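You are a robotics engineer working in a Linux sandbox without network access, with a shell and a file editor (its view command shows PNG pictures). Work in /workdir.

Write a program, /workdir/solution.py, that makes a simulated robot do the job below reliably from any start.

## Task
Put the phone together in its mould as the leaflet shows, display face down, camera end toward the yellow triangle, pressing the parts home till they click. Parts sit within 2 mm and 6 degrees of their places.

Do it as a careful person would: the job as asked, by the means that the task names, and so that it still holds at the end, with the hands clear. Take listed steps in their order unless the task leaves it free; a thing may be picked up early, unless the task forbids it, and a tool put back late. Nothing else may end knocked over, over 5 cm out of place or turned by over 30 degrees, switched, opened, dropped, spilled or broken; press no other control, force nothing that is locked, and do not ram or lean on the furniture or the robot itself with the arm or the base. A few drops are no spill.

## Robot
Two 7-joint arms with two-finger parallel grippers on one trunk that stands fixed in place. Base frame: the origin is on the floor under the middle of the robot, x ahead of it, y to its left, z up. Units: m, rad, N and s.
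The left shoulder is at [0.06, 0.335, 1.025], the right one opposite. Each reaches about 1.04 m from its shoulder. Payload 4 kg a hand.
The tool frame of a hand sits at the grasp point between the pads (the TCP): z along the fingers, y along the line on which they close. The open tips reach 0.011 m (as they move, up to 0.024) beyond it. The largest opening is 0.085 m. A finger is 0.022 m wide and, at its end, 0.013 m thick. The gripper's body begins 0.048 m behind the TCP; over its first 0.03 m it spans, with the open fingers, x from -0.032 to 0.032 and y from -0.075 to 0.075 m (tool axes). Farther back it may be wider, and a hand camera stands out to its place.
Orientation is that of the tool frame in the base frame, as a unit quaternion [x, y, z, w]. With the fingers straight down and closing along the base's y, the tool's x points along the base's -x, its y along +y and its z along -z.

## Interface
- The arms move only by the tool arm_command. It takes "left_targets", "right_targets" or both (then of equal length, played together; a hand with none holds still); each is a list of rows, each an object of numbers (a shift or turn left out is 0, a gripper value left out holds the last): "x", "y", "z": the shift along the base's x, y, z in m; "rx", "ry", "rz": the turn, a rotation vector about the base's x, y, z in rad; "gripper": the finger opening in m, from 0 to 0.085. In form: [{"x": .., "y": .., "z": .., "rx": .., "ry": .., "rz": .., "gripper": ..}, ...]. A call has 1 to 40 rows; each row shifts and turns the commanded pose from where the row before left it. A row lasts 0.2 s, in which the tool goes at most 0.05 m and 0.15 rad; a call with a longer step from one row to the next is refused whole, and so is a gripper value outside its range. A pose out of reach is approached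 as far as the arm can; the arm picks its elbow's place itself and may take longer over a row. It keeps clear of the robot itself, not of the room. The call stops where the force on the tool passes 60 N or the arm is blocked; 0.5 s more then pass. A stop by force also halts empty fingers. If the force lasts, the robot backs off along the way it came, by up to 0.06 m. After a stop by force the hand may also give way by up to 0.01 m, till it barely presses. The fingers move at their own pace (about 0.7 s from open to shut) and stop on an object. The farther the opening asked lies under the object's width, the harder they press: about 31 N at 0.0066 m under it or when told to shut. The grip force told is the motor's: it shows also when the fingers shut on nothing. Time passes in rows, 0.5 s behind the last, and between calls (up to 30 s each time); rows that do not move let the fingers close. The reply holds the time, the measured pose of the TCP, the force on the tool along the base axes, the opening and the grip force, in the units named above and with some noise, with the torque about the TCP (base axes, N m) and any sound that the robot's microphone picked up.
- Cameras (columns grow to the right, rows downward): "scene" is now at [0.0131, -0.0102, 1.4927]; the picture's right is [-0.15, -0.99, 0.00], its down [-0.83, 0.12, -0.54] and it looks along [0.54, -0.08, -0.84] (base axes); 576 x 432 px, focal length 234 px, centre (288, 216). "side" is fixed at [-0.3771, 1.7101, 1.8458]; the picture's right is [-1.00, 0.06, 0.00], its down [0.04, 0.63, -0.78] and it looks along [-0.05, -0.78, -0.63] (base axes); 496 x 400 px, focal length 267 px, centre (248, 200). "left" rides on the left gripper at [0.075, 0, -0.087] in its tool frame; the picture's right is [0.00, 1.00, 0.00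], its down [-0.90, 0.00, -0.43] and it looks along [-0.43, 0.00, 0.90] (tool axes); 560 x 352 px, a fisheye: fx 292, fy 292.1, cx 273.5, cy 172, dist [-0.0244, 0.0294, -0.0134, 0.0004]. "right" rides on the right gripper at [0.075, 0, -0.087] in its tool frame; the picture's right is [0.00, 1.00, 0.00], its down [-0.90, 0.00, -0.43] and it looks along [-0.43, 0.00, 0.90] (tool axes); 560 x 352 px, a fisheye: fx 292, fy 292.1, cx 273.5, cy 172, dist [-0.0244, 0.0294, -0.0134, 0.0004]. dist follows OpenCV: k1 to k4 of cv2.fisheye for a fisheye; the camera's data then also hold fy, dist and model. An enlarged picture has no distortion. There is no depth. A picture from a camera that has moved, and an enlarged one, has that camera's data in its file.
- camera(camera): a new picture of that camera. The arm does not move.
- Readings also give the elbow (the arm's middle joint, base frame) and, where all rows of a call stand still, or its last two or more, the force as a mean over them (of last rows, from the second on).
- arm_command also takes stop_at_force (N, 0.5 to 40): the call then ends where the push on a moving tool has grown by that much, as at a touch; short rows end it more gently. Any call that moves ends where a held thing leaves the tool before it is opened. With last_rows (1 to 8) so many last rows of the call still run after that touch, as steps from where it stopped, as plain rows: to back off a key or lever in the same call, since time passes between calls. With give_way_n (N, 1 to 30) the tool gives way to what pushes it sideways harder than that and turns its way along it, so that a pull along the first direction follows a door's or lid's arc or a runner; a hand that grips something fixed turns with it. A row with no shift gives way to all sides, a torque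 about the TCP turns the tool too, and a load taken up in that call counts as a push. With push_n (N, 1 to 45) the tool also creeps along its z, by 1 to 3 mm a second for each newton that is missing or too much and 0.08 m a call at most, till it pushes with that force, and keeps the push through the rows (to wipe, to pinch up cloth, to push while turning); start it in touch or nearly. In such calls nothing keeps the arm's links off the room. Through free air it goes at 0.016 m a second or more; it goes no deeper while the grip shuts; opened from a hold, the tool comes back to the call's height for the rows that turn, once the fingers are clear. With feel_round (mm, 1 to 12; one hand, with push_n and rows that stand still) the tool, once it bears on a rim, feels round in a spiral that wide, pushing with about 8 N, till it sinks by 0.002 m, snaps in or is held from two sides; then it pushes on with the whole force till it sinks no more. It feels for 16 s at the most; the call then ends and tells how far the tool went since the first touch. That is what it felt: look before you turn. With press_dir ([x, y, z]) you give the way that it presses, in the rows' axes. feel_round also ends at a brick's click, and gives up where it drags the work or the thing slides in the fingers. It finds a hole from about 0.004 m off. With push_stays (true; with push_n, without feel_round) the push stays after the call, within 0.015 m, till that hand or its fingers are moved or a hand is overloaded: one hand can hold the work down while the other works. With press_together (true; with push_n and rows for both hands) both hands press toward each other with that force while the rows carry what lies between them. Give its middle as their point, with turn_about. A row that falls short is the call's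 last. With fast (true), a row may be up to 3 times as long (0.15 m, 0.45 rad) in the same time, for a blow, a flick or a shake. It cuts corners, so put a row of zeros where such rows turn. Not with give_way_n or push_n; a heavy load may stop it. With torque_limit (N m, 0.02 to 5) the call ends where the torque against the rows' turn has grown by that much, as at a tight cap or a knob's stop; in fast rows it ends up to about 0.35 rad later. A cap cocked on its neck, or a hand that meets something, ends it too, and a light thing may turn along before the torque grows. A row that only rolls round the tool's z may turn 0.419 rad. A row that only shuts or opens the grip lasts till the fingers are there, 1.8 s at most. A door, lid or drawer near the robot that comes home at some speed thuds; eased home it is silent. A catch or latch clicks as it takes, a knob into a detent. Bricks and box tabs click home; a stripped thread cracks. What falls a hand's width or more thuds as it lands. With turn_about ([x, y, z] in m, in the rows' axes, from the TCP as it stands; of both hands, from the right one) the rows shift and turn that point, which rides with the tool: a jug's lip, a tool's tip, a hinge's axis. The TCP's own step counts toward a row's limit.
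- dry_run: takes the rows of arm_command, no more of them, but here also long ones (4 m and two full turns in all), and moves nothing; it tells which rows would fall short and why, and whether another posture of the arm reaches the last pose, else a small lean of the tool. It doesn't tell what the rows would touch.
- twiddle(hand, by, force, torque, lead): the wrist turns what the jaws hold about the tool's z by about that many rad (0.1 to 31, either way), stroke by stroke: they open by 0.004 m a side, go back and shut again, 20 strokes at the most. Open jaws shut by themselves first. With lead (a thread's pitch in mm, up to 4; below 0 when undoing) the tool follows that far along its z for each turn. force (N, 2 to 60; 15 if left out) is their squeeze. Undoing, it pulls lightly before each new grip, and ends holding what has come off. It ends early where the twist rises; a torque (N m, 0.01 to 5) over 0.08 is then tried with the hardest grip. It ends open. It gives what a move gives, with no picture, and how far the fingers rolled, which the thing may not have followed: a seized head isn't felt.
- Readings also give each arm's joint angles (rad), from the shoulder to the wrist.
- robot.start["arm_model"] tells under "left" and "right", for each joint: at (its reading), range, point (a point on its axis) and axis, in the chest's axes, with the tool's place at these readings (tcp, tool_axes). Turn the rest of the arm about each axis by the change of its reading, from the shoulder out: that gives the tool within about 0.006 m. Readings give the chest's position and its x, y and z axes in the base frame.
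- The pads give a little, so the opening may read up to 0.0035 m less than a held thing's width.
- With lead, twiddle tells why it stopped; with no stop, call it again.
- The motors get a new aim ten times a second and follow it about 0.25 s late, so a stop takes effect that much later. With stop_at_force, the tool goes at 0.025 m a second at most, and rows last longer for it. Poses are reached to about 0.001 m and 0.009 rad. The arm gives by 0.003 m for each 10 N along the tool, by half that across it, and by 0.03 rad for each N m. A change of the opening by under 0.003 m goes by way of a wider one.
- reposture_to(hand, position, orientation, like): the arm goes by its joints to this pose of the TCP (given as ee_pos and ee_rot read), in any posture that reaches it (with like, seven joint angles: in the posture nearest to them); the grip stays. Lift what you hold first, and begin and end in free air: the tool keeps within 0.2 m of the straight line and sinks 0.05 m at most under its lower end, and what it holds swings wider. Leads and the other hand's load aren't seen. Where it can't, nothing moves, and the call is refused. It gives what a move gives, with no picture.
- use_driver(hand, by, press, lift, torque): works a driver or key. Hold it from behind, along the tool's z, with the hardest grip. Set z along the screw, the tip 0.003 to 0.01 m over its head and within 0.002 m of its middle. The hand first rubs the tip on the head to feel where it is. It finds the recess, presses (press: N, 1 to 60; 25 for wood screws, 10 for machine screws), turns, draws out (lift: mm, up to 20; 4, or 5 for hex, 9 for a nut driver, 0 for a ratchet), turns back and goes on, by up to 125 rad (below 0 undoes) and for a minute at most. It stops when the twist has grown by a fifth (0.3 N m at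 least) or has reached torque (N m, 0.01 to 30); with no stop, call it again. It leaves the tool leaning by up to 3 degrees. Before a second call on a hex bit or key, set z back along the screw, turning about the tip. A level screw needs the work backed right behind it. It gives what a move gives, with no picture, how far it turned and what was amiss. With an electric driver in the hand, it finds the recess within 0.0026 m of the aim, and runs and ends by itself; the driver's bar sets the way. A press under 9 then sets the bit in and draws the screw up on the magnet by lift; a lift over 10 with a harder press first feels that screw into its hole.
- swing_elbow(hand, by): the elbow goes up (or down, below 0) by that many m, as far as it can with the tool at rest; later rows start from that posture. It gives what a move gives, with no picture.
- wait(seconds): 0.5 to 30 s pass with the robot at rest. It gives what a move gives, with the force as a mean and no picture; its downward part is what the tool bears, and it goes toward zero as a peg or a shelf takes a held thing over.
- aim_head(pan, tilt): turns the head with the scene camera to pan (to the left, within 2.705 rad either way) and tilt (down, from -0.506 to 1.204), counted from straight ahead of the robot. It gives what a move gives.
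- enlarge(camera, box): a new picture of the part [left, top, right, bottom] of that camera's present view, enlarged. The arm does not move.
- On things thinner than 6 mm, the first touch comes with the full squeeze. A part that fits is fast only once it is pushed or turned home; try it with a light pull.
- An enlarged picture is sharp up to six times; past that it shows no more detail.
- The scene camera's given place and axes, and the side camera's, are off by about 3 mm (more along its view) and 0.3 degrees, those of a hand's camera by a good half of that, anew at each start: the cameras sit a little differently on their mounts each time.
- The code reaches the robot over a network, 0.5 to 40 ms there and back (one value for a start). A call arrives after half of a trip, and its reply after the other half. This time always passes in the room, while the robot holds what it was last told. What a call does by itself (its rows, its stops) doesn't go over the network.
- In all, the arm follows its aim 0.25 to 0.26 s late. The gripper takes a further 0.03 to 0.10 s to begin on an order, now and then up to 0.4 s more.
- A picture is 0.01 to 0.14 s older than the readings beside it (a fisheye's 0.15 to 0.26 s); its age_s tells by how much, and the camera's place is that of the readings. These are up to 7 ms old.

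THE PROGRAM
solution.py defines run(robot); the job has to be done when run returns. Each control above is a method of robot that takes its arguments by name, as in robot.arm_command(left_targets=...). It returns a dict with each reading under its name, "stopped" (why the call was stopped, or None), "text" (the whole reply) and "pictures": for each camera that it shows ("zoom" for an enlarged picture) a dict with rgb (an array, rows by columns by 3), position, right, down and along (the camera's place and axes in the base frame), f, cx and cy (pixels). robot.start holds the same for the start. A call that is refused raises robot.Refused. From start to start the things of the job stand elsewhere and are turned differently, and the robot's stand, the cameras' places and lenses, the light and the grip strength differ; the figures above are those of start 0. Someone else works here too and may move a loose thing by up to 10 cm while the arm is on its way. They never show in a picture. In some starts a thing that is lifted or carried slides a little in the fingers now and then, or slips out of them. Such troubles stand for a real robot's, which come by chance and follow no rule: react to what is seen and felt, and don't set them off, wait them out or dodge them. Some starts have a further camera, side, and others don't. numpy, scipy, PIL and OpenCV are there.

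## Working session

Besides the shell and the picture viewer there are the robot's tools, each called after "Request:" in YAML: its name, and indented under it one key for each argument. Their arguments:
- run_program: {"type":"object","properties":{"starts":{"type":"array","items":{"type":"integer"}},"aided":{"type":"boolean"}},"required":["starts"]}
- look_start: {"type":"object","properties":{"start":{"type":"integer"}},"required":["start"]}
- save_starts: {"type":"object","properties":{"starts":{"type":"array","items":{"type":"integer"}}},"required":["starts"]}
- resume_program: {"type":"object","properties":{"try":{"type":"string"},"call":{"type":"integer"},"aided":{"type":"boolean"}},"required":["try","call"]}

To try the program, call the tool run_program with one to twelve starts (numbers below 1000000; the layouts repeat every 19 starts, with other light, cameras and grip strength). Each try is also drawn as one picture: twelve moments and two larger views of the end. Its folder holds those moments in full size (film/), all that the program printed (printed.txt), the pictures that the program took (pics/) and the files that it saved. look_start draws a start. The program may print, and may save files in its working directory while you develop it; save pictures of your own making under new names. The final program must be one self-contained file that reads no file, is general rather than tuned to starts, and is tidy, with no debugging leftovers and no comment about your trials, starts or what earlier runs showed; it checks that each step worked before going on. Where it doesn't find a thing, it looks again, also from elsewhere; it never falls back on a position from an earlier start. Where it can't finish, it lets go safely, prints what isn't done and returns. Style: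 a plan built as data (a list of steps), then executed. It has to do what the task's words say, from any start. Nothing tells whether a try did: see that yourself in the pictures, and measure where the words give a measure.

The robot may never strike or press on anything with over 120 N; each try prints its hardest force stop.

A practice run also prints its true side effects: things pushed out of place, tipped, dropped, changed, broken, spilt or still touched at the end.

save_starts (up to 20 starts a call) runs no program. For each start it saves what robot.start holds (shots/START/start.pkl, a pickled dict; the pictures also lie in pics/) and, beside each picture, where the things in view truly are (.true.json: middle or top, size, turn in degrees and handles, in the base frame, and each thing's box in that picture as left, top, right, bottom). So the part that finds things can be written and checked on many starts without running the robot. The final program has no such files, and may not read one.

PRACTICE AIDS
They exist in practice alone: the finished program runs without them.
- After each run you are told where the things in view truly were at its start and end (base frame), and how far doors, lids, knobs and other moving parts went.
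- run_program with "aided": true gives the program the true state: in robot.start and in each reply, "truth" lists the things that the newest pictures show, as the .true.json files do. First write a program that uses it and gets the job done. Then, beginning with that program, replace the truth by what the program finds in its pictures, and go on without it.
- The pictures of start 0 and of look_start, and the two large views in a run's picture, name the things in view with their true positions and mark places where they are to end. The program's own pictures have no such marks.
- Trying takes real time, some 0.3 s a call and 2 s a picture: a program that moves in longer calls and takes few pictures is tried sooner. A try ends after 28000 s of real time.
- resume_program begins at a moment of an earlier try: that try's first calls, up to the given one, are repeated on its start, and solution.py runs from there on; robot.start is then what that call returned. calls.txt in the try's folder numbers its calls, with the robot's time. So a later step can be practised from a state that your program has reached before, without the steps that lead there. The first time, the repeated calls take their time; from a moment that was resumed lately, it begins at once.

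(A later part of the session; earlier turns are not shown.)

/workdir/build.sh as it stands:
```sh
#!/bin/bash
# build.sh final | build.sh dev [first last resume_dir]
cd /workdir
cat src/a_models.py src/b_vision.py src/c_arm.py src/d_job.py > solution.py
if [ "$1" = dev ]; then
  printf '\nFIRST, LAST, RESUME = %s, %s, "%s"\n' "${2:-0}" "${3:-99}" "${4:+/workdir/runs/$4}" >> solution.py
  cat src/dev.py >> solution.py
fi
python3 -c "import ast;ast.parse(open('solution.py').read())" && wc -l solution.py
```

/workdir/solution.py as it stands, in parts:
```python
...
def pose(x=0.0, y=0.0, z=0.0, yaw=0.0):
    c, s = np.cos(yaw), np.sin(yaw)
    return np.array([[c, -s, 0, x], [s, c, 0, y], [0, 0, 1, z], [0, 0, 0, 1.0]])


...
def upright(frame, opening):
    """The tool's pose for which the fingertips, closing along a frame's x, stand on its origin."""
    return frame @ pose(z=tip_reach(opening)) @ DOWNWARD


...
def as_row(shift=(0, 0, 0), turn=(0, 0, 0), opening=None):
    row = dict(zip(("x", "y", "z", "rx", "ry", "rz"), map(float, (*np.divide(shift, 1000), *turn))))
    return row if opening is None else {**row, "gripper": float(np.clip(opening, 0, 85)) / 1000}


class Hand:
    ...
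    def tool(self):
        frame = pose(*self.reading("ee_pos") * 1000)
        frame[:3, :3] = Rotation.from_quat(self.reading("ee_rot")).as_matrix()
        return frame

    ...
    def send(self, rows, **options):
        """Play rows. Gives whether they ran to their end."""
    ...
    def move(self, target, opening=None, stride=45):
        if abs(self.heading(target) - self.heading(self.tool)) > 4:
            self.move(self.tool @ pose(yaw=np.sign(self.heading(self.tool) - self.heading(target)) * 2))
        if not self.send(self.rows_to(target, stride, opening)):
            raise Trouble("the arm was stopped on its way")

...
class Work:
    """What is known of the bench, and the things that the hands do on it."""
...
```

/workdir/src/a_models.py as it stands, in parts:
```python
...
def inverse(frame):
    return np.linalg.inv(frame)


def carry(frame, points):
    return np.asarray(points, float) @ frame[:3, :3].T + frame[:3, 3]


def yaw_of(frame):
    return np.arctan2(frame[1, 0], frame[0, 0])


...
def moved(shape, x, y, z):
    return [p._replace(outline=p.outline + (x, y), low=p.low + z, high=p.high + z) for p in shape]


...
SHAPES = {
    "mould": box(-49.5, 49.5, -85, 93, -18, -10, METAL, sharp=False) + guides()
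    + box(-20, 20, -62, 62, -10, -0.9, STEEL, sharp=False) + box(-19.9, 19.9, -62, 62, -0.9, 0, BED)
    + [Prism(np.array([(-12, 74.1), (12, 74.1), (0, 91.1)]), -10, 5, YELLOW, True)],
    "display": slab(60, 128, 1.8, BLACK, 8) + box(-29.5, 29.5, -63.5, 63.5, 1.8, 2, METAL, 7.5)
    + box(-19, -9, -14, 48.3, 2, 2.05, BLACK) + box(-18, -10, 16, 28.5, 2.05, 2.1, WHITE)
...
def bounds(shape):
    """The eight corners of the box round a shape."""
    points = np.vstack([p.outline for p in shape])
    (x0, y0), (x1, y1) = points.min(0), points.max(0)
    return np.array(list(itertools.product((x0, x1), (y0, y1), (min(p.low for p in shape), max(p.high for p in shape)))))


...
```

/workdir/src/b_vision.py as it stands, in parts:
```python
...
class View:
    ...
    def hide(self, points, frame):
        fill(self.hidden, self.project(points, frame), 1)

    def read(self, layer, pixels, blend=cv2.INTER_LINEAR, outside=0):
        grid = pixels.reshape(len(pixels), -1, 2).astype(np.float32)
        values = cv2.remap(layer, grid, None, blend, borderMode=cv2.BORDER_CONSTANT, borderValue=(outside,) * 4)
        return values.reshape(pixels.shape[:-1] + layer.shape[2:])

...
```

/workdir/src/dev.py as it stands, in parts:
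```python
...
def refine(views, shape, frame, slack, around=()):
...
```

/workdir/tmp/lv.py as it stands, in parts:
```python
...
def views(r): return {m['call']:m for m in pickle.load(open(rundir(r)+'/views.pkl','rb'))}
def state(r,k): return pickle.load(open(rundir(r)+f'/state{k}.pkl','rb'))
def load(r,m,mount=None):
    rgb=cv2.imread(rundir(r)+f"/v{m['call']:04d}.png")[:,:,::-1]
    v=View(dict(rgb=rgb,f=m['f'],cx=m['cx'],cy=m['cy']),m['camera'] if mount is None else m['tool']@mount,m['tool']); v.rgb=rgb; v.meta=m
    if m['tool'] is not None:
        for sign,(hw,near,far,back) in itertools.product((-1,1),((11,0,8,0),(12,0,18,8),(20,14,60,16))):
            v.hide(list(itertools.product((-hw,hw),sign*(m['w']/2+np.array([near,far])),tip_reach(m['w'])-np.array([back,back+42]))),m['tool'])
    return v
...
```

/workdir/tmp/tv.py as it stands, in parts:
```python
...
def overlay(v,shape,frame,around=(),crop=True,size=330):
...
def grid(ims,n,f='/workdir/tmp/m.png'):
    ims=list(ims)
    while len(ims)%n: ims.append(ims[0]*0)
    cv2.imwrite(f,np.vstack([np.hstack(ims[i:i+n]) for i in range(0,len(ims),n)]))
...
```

Request:
run_program:
  starts: [0]
  aided: true

```text
start 0: the program ran to its end; ended at 56 s after 72 calls; force stops 0; side effects: none; picture: runs/014_start0/film.png
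truly, at the start (base frame, m): cleaned display middle [0.438, 0.174, 0.754], turned -89.0 degrees; earpiece middle [0.421, -0.223, 0.755], turned -89.0 degrees; selfie camera middle [0.469, -0.222, 0.755], turned -89.0 degrees; vibration motor middle [0.517, -0.221, 0.755], turned -89.0 degrees; middle frame middle [0.439, 0.084, 0.755], turned -89.0 degrees; main board middle [0.548, 0.175, 0.754], turned -89.0 degrees; board cover middle [0.549, 0.085, 0.754], turned -89.0 degrees; small battery middle [0.622, 0.176, 0.755], turned -89.0 degrees; link cable middle [0.623, 0.086, 0.755], turned -89.0 degrees; phone back middle [0.463, -0.132, 0.756], turned -89.0 degrees; charging board middle [0.583, -0.116, 0.755], turned -89.0 degrees; main camera middle [0.584, -0.174, 0.755], turned -89.0 degrees; wide camera middle [0.585, -0.232, 0.755], turned -89.0 degrees; loudspeaker middle [0.647, -0.115, 0.755], turned -89.0 degrees; port cover middle [0.648, -0.173, 0.755], turned -89.0 degrees; lens cover middle [0.649, -0.231, 0.754], turned -89.0 degrees
truly, at the end (base frame, m): cleaned display middle [0.438, 0.174, 0.754], turned -89.0 degrees; earpiece middle [0.421, -0.223, 0.755], turned -89.0 degrees; selfie camera middle [0.469, -0.222, 0.755], turned -89.0 degrees; vibration motor middle [0.517, -0.221, 0.755], turned -89.0 degrees; middle frame middle [0.439, 0.084, 0.755], turned -89.0 degrees; main board middle [0.548, 0.175, 0.754], turned -89.0 degrees; board cover middle [0.549, 0.085, 0.754], turned -89.0 degrees; small battery middle [0.622, 0.176, 0.755], turned -89.0 degrees; link cable middle [0.623, 0.086, 0.755], turned -89.0 degrees; phone back middle [0.463, -0.132, 0.756], turned -89.0 degrees; charging board middle [0.583, -0.116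, 0.755], turned -89.0 degrees; main camera middle [0.584, -0.174, 0.755], turned -89.0 degrees; wide camera middle [0.585, -0.232, 0.755], turned -89.0 degrees; loudspeaker middle [0.647, -0.115, 0.755], turned -89.0 degrees; port cover middle [0.648, -0.173, 0.755], turned -89.0 degrees; lens cover middle [0.649, -0.231, 0.754], turned -89.0 degrees
done
```

```bash
cd /workdir; cat runs/014_start0/log.txt
```

```text
[[-300.15 -188.62  259.2  -432.55  192.86 -202.66    0.  ]
 [-460.06   67.58  446.18  224.49  167.33  233.92    0.01]
 [  -0.   -534.3  -103.06 -241.42   -0.15   -0.21   -0.  ]
 [   0.      0.34    0.7     0.57    0.54    0.76    0.  ]
 [   0.      0.94   -0.25    0.77   -0.62    0.65   -0.  ]
 [  -1.      0.      0.67   -0.3    -0.56    0.     -1.  ]]
[ 0.32 -0.13  0.62  0.02 -0.56 -0.13  0.41] [ 0.34  0.83 -0.42  1.42  0.38  0.97  2.29]
  j4 0.4 [0.1 0.1 0.1] [0. 0. 0.] [0 0 0 0 0 0 0]
  j4 0.8 [0.1 1.  0.2] [0. 0. 0.] [-1  0  0  1  0 -1  1]
  j4 1.2 [0.1 0.9 0.3] [0. 0. 0.] [-1  0  0  1  0  0  1]
  j4 1.6 [0.1 0.9 0.2] [0. 0. 0.] [-1  0  0  1  0  0  1]
  j4 2.0 [-0.9  1.2 -0.9] [0. 0. 0.] [-1  0  0  3  1 -3  0]
  j4 2.4 [-0.8  1.1 -0.7] [0. 0. 0.] [-1  0  0  3  1 -3  0]
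  j4 2.8 [-0.8  1.1 -0.8] [0. 0. 0.] [-1  0  0  3  1 -3  0]
  j4 3.2 [-0.8  1.1 -0.8] [0. 0. 0.] [-1  0  0  3  1 -3  0]
  j4 3.6 [-1.9  1.  -0.6] [0. 0. 0.] [-1 -1  0  6  1 -4 -1]
  j4 4.0 [-1.8  1.  -0.5] [0. 0. 0.] [-1 -1  0  5  1 -4 -1]
  j4 4.4 [-1.8  1.  -0.6] [0. 0. 0.] [-1 -1  0  5  1 -4 -1]
  j4 4.8 [-2.4  2.1 -0.6] [0. 0. 0.] [-1 -3  0  8  1 -6 -2]
  j4 5.2 [-2.5  1.7 -0.9] [0. 0. 0.] [-1 -2  0  8  1 -5 -2]
  j4 5.6 [-2.7  3.1 -1.1] [0. 0. 0.] [-2 -2  0  9  1 -6 -1]
  j4 6.0 [-3.3  1.6 -1.2] [ 0.  6. -2.] [-2  0 -1  5 -1 -2  0]
  j4 6.4 [-2.9  2.5 -0.9] [0. 8. 0.] [-3  0 -2  4 -1  0  1]
  j4 6.8 [-3.4  1.4 -0.7] [0. 6. 0.] [-2  0 -2  3 -1  1  1]
  j4 7.2 [-3.   2.6 -2.1] [2. 8. 0.] [-3  1 -2  4 -1 -1  1]
  j4 7.6 [-3.   2.4 -2. ] [2. 8. 0.] [-3  1 -2  4 -1 -1  1]
  j4 8.0 [-3.   2.4 -1.9] [0. 8. 0.] [-3  1 -2  4 -1 -1  1]
  j4 8.4 [-4.1  2.8 -1.7] [2. 8. 0.] [-3  0 -2  7 -1 -2  0]
  j4 8.8 [-4.   2.8 -1.7] [0. 8. 0.] [-3  0 -2  6 -1 -2  0]
  j4 9.2 [-4.   2.8 -1.7] [2. 8. 0.] [-3  0 -2  6 -1 -2  0]
  j4 9.6 [-5.   2.8 -2.1] [2. 8. 0.] [-3 -1 -2  9 -1 -3 -1]
  j4 10.0 [-4.8  2.9 -2.7] [2. 8. 0.] [-3  0 -2  9  0 -4 -1]
  j4 10.4 [-4.9  2.9 -2.7] [2. 8. 0.] [-3  0 -2  9  0 -4 -1]
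  j4 10.8 [-4.8  2.9 -2.7] [2. 8. 0.] [-3  0 -2  9  0 -4 -1]
  j4 11.2 [-4.8  2.9 -2.7] [2. 8. 0.] [-3  0 -2  9  0 -4 -1]
  j4 11.6 [-6.   2.7 -3. ] [2. 8. 0.] [-2 -1 -2 11  0 -5 -2]
  j4 12.0 [-5.6  2.7 -3.1] [2. 8. 0.] [-3 -1 -2 11  0 -5 -1]
  j4 12.4 [-6.5  3.9 -3.2] [2. 8. 0.] [-4 -2 -2 14  0 -7 -2]
  j4 12.8 [-6.4  3.4 -3.2] [2. 8. 0.] [-3 -1 -2 13  0 -7 -2]
  j4 13.2 [-6.4  3.4 -3.2] [2. 8. 0.] [-3 -1 -2 13  0 -7 -2]
  j4 13.6 [-6.4  3.4 -3.2] [2. 8. 0.] [-3 -2 -2 13  0 -7 -2]
  j4 14.0 [-7.   3.7 -2.9] [ 8. 12. -6.] [-2  0 -2 10  1 -1  0]
  j4 14.4 [-6.9  3.8 -2.7] [ 8. 12. -6.] [-2 -1 -2 10  1 -1  0]
  j4 14.8 [-7.1  4.1 -4.2] [ 8. 12. -6.] [-2  0 -2 10  1 -2  0]
  j4 15.2 [-7.   4.1 -4.1] [ 8. 12. -6.] [-2  0 -2 10  1 -2  0]
  j4 15.6 [-7.8  5.3 -3.8] [ 8. 12. -6.] [-3 -1 -2 14  1 -4  0]
  j4 16.0 [-7.8  5.1 -3.8] [ 8. 12. -6.] [-3 -1 -2 13  1 -3  0]
  j4 16.4 [-7.8  5.1 -3.9] [ 8. 12. -6.] [-3 -1 -2 13  1 -3  0]
  j4 16.8 [-7.8  5.1 -3.9] [ 8. 12. -6.] [-3 -1 -2 13  1 -3  0]
  j4 17.2 [-8.8  4.1 -3.7] [ 8. 12. -6.] [-1 -1 -2 14  1 -4 -1]
  j4 17.6 [-8.8  4.2 -3.9] [ 8. 12. -6.] [-2 -1 -2 14  1 -4 -1]
  j4 18.0 [-8.7  4.2 -3.8] [ 8. 12. -6.] [-2 -1 -2 14  1 -4 -1]
  j4 18.4 [-8.4  5.5 -5.1] [ 8. 12. -6.] [-3 -1 -2 15  2 -6 -1]
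  j4 18.8 [-9.4  5.5 -5. ] [ 8. 12. -6.] [-3 -2 -2 18  2 -7 -2]
  j4 19.2 [-9.5  4.1 -4.8] [ 8. 12. -6.] [-1 -1 -2 16  2 -6 -3]
  j4 19.6 [-9.4  4.2 -5. ] [ 8. 12. -6.] [-2 -1 -2 17  2 -6 -3]
  j4 20.0 [-9.4  4.2 -4.9] [ 8. 12. -6.] [-2 -1 -2 17  2 -6 -3]
  j4 19.6 [-9.4  4.2 -4.9] [ 8. 12. -6.] [-2 -1 -2 17  2 -6 -3]
  j4 19.2 [-9.4  4.2 -4.9] [ 8. 12. -6.] [-2 -1 -2 17  2 -6 -3]
  j4 18.8 [-9.4  5.5 -5. ] [ 8. 12. -6.] [-3 -2 -2 18  2 -7 -2]
  j4 18.4 [-9.5  5.4 -4.9] [ 8. 12. -6.] [-3 -2 -2 18  2 -7 -2]
  j4 18.0 [-8.3  5.4 -4.7] [ 8. 12. -6.] [-3 -1 -2 15  2 -5 -1]
  j4 17.6 [-8.3  5.3 -4.8] [ 8. 12. -6.] [-3 -1 -2 15  2 -6 -1]
  j4 17.2 [-8.5  4.2 -3.7] [ 8. 12. -6.] [-2 -1 -2 14  1 -4 -2]
  j4 16.8 [-8.5  4.4 -3.7] [ 8. 12. -6.] [-2 -1 -2 14  1 -4 -2]
  j4 16.4 [-7.6  4.1 -3.9] [ 8. 12. -6.] [-2  0 -2 12  1 -3 -1]
  j4 16.0 [-7.7  4.2 -4. ] [ 8. 12. -6.] [-2  0 -2 12  1 -3 -1]
  j4 15.6 [-7.6  4.1 -3.9] [ 8. 12. -6.] [-2  0 -2 12  1 -3 -1]
  j4 15.2 [-7.7  4.1 -3.9] [ 8. 12. -6.] [-2  0 -2 12  1 -3 -1]
  j4 14.8 [-7.7  4.2 -3.1] [ 8. 12. -6.] [-2 -1 -3 11  1 -1 -1]
  j4 14.4 [-7.7  4.2 -3.1] [ 8. 12. -6.] [-2 -1 -3 11  1 -1 -1]
  j4 14.0 [-7.7  4.2 -3.1] [ 8. 12. -6.] [-2 -1 -3 11  1 -1 -1]
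  j4 13.6 [-6.5  3.9 -3. ] [ 8. 12. -6.] [-2  0 -3  9  1  0  0]
  j4 13.2 [-6.6  3.9 -3.1] [ 8. 12. -6.] [-2  0 -3  9  1  0  0]
  j4 12.8 [-6.6  3.9 -3. ] [ 8. 12. -6.] [-2  0 -3  9  1  0  0]
  j4 12.4 [-6.6  3.9 -3. ] [ 8. 12. -6.] [-2  0 -3  9  1  0  0]
  j4 12.0 [-6.7  2.8 -2.8] [ 8. 12. -6.] [-1  0 -3  8  1  0 -1]
done
```

```bash
cd /workdir && cat > tmp/e4.py <<'E'
TAIL=1
def _run(robot):
    w = Work(robot); h = w.hands[0]
    h.move(upright(pose(520, 30, 800, -np.pi/2), 0)); h.send([as_row()]*4)
    p0=h.tool[:3,3].copy(); cmd=np.zeros(3)
    def series(tag, rows, n, **o):
        E=[]; t0=h.readings['time_s']
        for i in range(n):
            h.send([as_row(r) for r in rows], **o); cmd[:]+=np.sum(rows,0); E.append(h.tool[:3,3]-p0-cmd)
        E=np.array(E); print(' ',tag,'std',E.std(0),'dstd',np.diff(E,axis=0).std(0),'t',(h.readings['time_s']-t0)/n)
        for r in E.T: print('    ',np.round(r,1))
    series('2/2',[(0.13,0.17,2),(0,0,-2)],16)
    series('1.2',[(-0.13,-0.17,1.2),(0,0,-1.2)],16)
    series('4/2/2',[(0.13,0.17,4),(0,0,-2),(0,0,-2)],16)
    series('2/2 saf',[(-0.13,-0.17,2),(0,0,-2)],16,stop_at_force=6)
    series('small saf',[(0.13,0.17,-0.1)],16,stop_at_force=6)
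    series('small giveway',[(-0.13,-0.17,0.1)],16,give_way_n=30)
    series('2/2 giveway',[(0.13,0.17,2),(0,0,-2)],16,give_way_n=30)
    print('done')
E
./build.sh dev && cat tmp/e4.py >> solution.py
```

```text
1052 solution.py
```

Request:
run_program:
  starts: [0]
  aided: true

```text
start 0: the program ran to its end; ended at 105 s after 114 calls; force stops 0; side effects: none; picture: runs/015_start0/film.png
truly, at the start (base frame, m): cleaned display middle [0.438, 0.174, 0.754], turned -89.0 degrees; earpiece middle [0.421, -0.223, 0.755], turned -89.0 degrees; selfie camera middle [0.469, -0.222, 0.755], turned -89.0 degrees; vibration motor middle [0.517, -0.221, 0.755], turned -89.0 degrees; middle frame middle [0.439, 0.084, 0.755], turned -89.0 degrees; main board middle [0.548, 0.175, 0.754], turned -89.0 degrees; board cover middle [0.549, 0.085, 0.754], turned -89.0 degrees; small battery middle [0.622, 0.176, 0.755], turned -89.0 degrees; link cable middle [0.623, 0.086, 0.755], turned -89.0 degrees; phone back middle [0.463, -0.132, 0.756], turned -89.0 degrees; charging board middle [0.583, -0.116, 0.755], turned -89.0 degrees; main camera middle [0.584, -0.174, 0.755], turned -89.0 degrees; wide camera middle [0.585, -0.232, 0.755], turned -89.0 degrees; loudspeaker middle [0.647, -0.115, 0.755], turned -89.0 degrees; port cover middle [0.648, -0.173, 0.755], turned -89.0 degrees; lens cover middle [0.649, -0.231, 0.754], turned -89.0 degrees
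truly, at the end (base frame, m): cleaned display middle [0.438, 0.174, 0.754], turned -89.0 degrees; earpiece middle [0.421, -0.223, 0.755], turned -89.0 degrees; selfie camera middle [0.469, -0.222, 0.755], turned -89.0 degrees; vibration motor middle [0.517, -0.221, 0.755], turned -89.0 degrees; middle frame middle [0.439, 0.084, 0.755], turned -89.0 degrees; main board middle [0.548, 0.175, 0.754], turned -89.0 degrees; board cover middle [0.549, 0.085, 0.754], turned -89.0 degrees; small battery middle [0.622, 0.176, 0.755], turned -89.0 degrees; link cable middle [0.623, 0.086, 0.755], turned -89.0 degrees; phone back middle [0.463, -0.132, 0.756], turned -89.0 degrees; charging board middle [0.583, -0.116, 0.755], turned -89.0 degrees; main camera middle [0.584, -0.174, 0.755], turned -89.0 degrees; wide camera middle [0.585, -0.232, 0.755], turned -89.0 degrees; loudspeaker middle [0.647, -0.115, 0.755], turned -89.0 degrees; port cover middle [0.648, -0.173, 0.755], turned -89.0 degrees; lens cover middle [0.649, -0.231, 0.754], turned -89.0 degrees
done
```

```bash
cd /workdir; cat runs/015_start0/log.txt
```

```text
  2/2 std [0.48 0.36 0.33] dstd [0.59 0.3  0.44] t 0.925
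     [ 0.1 -0.2  0.6  0.4  0.1  0.   0.2 -0.6 -0.9 -1.  -0.2 -0.4 -0.7  0.5 -0.8 -0.4]
     [0.5 0.6 0.5 0.3 0.1 0.4 0.8 1.  0.9 0.7 1.2 1.1 1.2 1.5 0.8 0.6]
     [-0.2 -0.5  0.   0.  -0.5 -0.5 -0.7 -0.4 -0.5 -0.4 -0.5 -0.4 -0.2 -1.  -1.3 -0.1]
  1.2 std [0.44 0.47 0.28] dstd [0.64 0.62 0.47] t 0.925
     [-0.3  0.6 -0.6 -0.4 -0.1 -1.1 -0.8 -0.6 -0.4 -0.6 -0.3 -0.6 -0.7  0.2 -0.6  0.4]
     [ 0.7  0.8  0.1  0.3  1.7  0.8  1.   1.1  0.2  0.5  0.5 -0.3  0.2  0.6  0.8  1. ]
     [-0.4 -0.4 -1.3 -0.3 -0.4 -0.9 -0.5 -0.7 -0.2 -0.9 -0.8 -0.5 -0.4 -0.6 -0.3 -0.3]
  4/2/2 std [0.3  0.3  0.51] dstd [0.34 0.52 0.78] t 1.125
     [ 0.4 -0.2 -0.1 -0.  -0.6  0.1 -0.1 -0.2 -0.4 -0.4 -0.6 -0.1 -0.1 -0.1 -0.7 -0.8]
     [0.8 0.8 0.5 1.4 0.  0.5 0.4 0.8 0.6 0.5 0.4 1.  0.5 0.8 0.8 0.4]
     [-0.5 -0.3 -0.6  0.  -1.6 -0.9 -0.8 -1.1 -1.1 -0.2 -0.2 -0.9  0.  -0.4 -1.3  0.3]
  2/2 saf std [0.32 0.48 0.32] dstd [0.32 0.74 0.51] t 0.9250000000000003
     [-0.8 -1.1 -0.5 -1.1 -0.4 -0.2 -0.2 -0.2 -0.5 -0.6 -0.8 -0.5 -0.3 -0.2 -0.1  0. ]
     [ 0.7 -0.3  1.3  0.6  1.7  1.6  0.5  1.1  0.2  0.5  0.6  0.7  0.7  0.8  0.8  0.7]
     [-0.3 -1.  -0.5 -0.3 -0.4 -0.2 -0.9 -0.1 -0.5  0.5 -0.3 -0.3 -0.2 -0.5 -0.3 -0.3]
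  small saf std [0.43 0.34 0.54] dstd [0.45 0.41 0.45] t 0.7374999999999998
     [-0.5  0.1 -0.2 -0.2 -0.6 -0.6 -0.7 -0.8 -1.  -1.1 -1.2 -1.4  0.1 -0.2 -0.3 -0.5]
     [ 0.2  0.4 -0.   1.1  0.8  0.7  0.4  0.3  1.1  0.8  0.7  0.6  1.1  1.1  0.9  0.8]
     [-1.1 -0.7 -0.4 -1.2 -1.2 -1.  -0.9 -0.9 -0.7 -0.5 -0.4 -0.3  0.8 -0.1  0.1  0.2]
  small giveway std [0.28 0.33 0.25] dstd [0.26 0.43 0.27] t 0.7249999999999996
     [-0.3 -0.2 -0.1 -1.  -0.7 -0.6 -0.5 -0.6 -0.5 -0.6 -0.4 -0.2 -0.1 -0.2 -0.   0.1]
     [0.9 1.1 1.3 0.5 0.7 0.9 1.1 1.1 0.4 0.6 0.7 0.9 1.1 0.1 0.4 0.6]
     [ 0.1  0.  -0.1 -0.3 -0.2 -0.4 -0.5  0.3  0.5 -0.   0.  -0.1 -0.2 -0.1 -0.3 -0.3]
  2/2 giveway std [0.31 0.26 0.25] dstd [0.44 0.25 0.31] t 0.9187500000000002
     [-0.1 -0.4 -0.7  0.1 -0.  -0.3 -0.3 -0.8  0.  -0.3 -0.4 -0.6 -0.8 -1.  -0.2 -0.5]
     [0.5 0.6 0.4 0.3 0.5 0.2 0.2 0.7 0.4 0.4 0.9 1.1 0.8 0.7 0.8 0.8]
     [ 0.1  0.3  0.  -0.3  0.2  0.6  0.2 -0.1  0.   0.5  0.4  0.1 -0.1  0.2  0.3  0.6]
done
```

```bash
cd /workdir
cat > tmp/t6.py <<'E'
exec(open('/workdir/tmp/lv.py').read())
V=views(10); print([(c,m['step'],m['hand']) for c,m in V.items() if c>200])
st=state(10,2); ims=[]
for c in (280,295,372,390):
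    c=min(V,key=lambda k:abs(k-c)); v=load(10,V[c]); im=np.clip(v.rgb[::-1,::-1,::-1]*1.8,0,255).astype(np.uint8); ims.append(np.ascontiguousarray(im))
grid(ims,2)
E
rm -f tmp/m.png; python3 tmp/t6.py
```

```text
[(211, 'middle frame', 'left'), (231, 'middle frame', 'left'), (236, 'selfie camera', 'right'), (239, 'selfie camera', 'right'), (252, 'selfie camera', 'right'), (256, 'selfie camera', 'right'), (281, 'selfie camera', 'right'), (295, 'selfie camera', 'right'), (324, 'selfie camera', 'right'), (327, 'earpiece', 'right'), (330, 'earpiece', 'right'), (350, 'earpiece', 'right'), (354, 'earpiece', 'right'), (373, 'earpiece', 'right'), (378, 'earpiece', 'right'), (390, 'earpiece', 'right'), (423, 'earpiece', 'right'), (428, 'main board', 'left'), (432, 'main board', 'left')]
```

View /workdir/tmp/m.png

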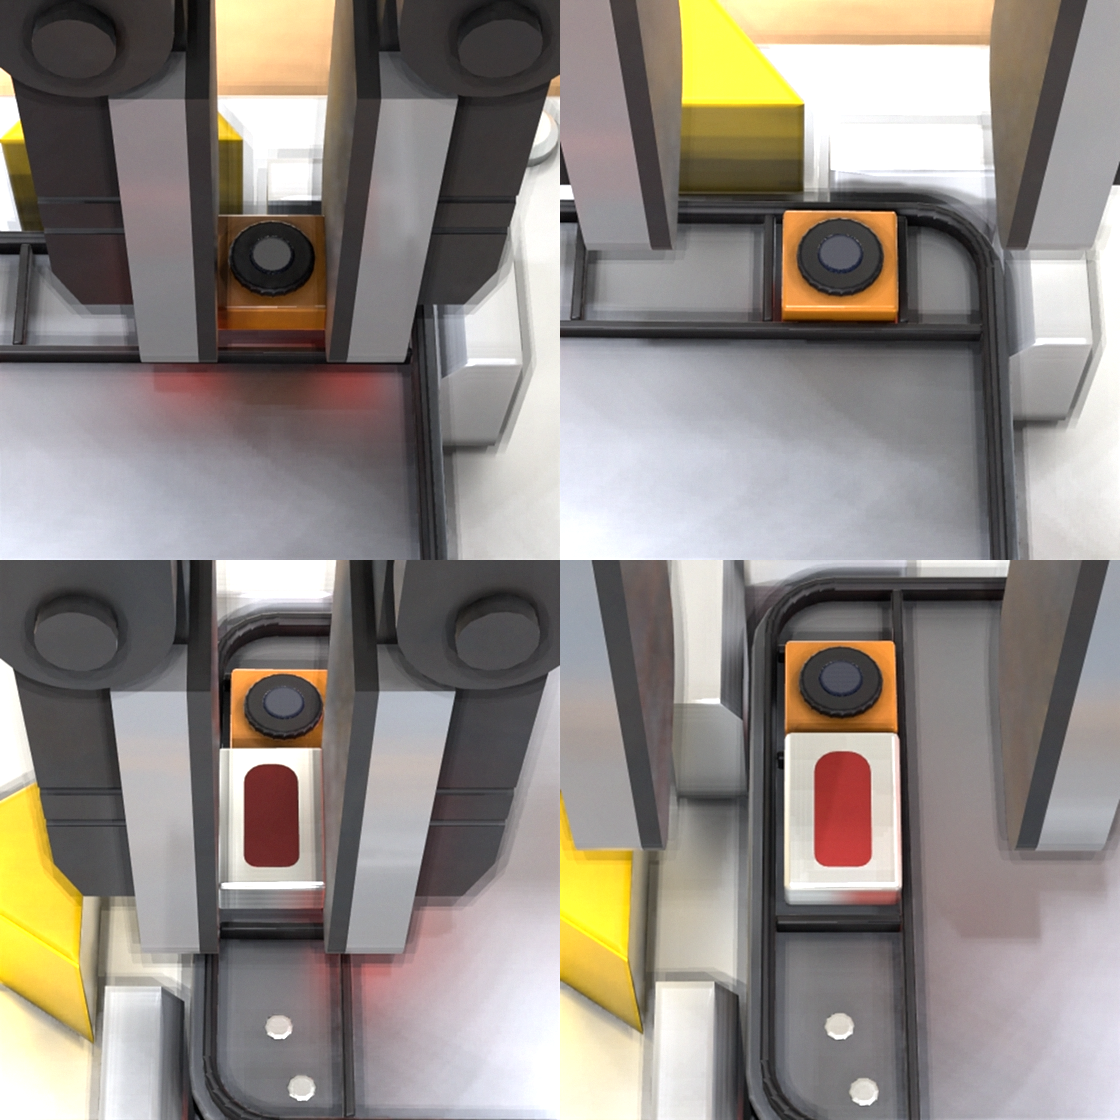

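```bash
cd /workdir && cat > tmp/t6.py <<'E'
exec(open('/workdir/tmp/lv.py').read())
V=views(10); st=state(10,2); ims=[]
mo=st['moulds']['right']
def reg(v,z,parts,z0=0):
    fr=moved(SHAPES['display'],0,0,0)+moved(SHAPES['middle frame'],0,0,z)
    ar=SHAPES['mould']+parts
    f=mo
    for _ in range(2): F=refine([v],fr,f,(0.7,0.7,z0,0,0,0.3),ar); f=F.pose
    return F,fr,ar
for c in (256,281,295,324,354,373,378,390,423):
    v=load(10,V[c]); who,name,_,fp,_=[f for f in V[c]['fits'] if f[1]!='phone'][-1]
    sh=SHAPES[name]; v.hide(bounds(sh)+np.sign(bounds(sh))*(0.3,0.3,0),fp)
    parts=moved(SHAPES['selfie camera'],14.5,56,3.5) if c>330 else []
    out=[]
    for z in (2,2.5,3,3.5):
        F,fr,ar=reg(v,z,parts); d=inverse(mo)@F.pose; p=carry(d,(7,56,0))-(7,56,0); out.append(f'z{z}: {p[0]:5.2f} {p[1]:5.2f} {np.degrees(yaw_of(d)):5.2f} s{F.support:.2f}')
        if z==2.5 and c in (281,295,373,390): ims.append(overlay(v,fr,F.pose,ar,crop=False,size=560))
    print(c,' | '.join(out),name,(inverse(mo)@fp)[:3,3])
grid([np.clip(i*1.5,0,255).astype(np.uint8) for i in ims],2)
E
rm -f tmp/m.png; python3 tmp/t6.py
```

```text
256 z2:  0.59  0.52 -0.11 s0.87 | z2.5:  0.52  0.24 -0.10 s0.87 | z3:  0.46 -0.04 -0.10 s0.89 | z3.5:  0.41 -0.32 -0.11 s0.87 selfie camera [15.21 56.56 12.8 ]
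281 z2:  0.76  0.55 -0.13 s0.82 | z2.5:  0.69  0.26 -0.12 s0.82 | z3:  0.62 -0.03 -0.12 s0.81 | z3.5:  0.55 -0.32 -0.12 s0.81 selfie camera [15.31 56.79  6.2 ]
295 z2:  0.94  0.79 -0.08 s0.87 | z2.5:  0.88  0.51 -0.09 s0.87 | z3:  0.84  0.24 -0.12 s0.89 | z3.5:  0.80 -0.04 -0.17 s0.88 selfie camera [15.76 56.69  3.01]
324 z2:  0.95  0.80 -0.17 s0.86 | z2.5:  0.90  0.52 -0.20 s0.86 | z3:  0.86  0.24 -0.22 s0.86 | z3.5:  0.82 -0.04 -0.25 s0.86 selfie camera [15.81 56.49  3.01]
354 z2:  1.82 -0.44 -0.18 s0.90 | z2.5:  1.46 -0.46 -0.25 s0.92 | z3:  1.08 -0.47 -0.29 s0.94 | z3.5:  0.69 -0.48 -0.32 s0.91 earpiece [ 0.15 56.51 11.62]
373 z2:  1.77 -0.38 -0.13 s0.88 | z2.5:  1.36 -0.39 -0.19 s0.86 | z3:  0.97 -0.41 -0.21 s0.90 | z3.5:  0.53 -0.41 -0.22 s0.81 earpiece [ 1.71 56.41  5.8 ]
378 z2:  2.13 -0.38 -0.27 s0.94 | z2.5:  1.75 -0.38 -0.28 s0.91 | z3:  1.25 -0.37 -0.26 s0.94 | z3.5:  0.87 -0.36 -0.24 s0.87 earpiece [ 1.71 55.77  6.01]
390 z2:  1.49 -0.58 -0.08 s0.87 | z2.5:  1.12 -0.58 -0.07 s0.90 | z3:  0.70 -0.57 -0.05 s0.87 | z3.5:  0.27 -0.56 -0.02 s0.83 earpiece [ 3.16 54.97  3.04]
423 z2:  1.79 -0.20 -0.00 s0.90 | z2.5:  1.38 -0.20 -0.01 s0.85 | z3:  0.98 -0.20  0.01 s0.88 | z3.5:  0.61 -0.20  0.01 s0.84 earpiece [ 1.89 55.39  3.02]
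```

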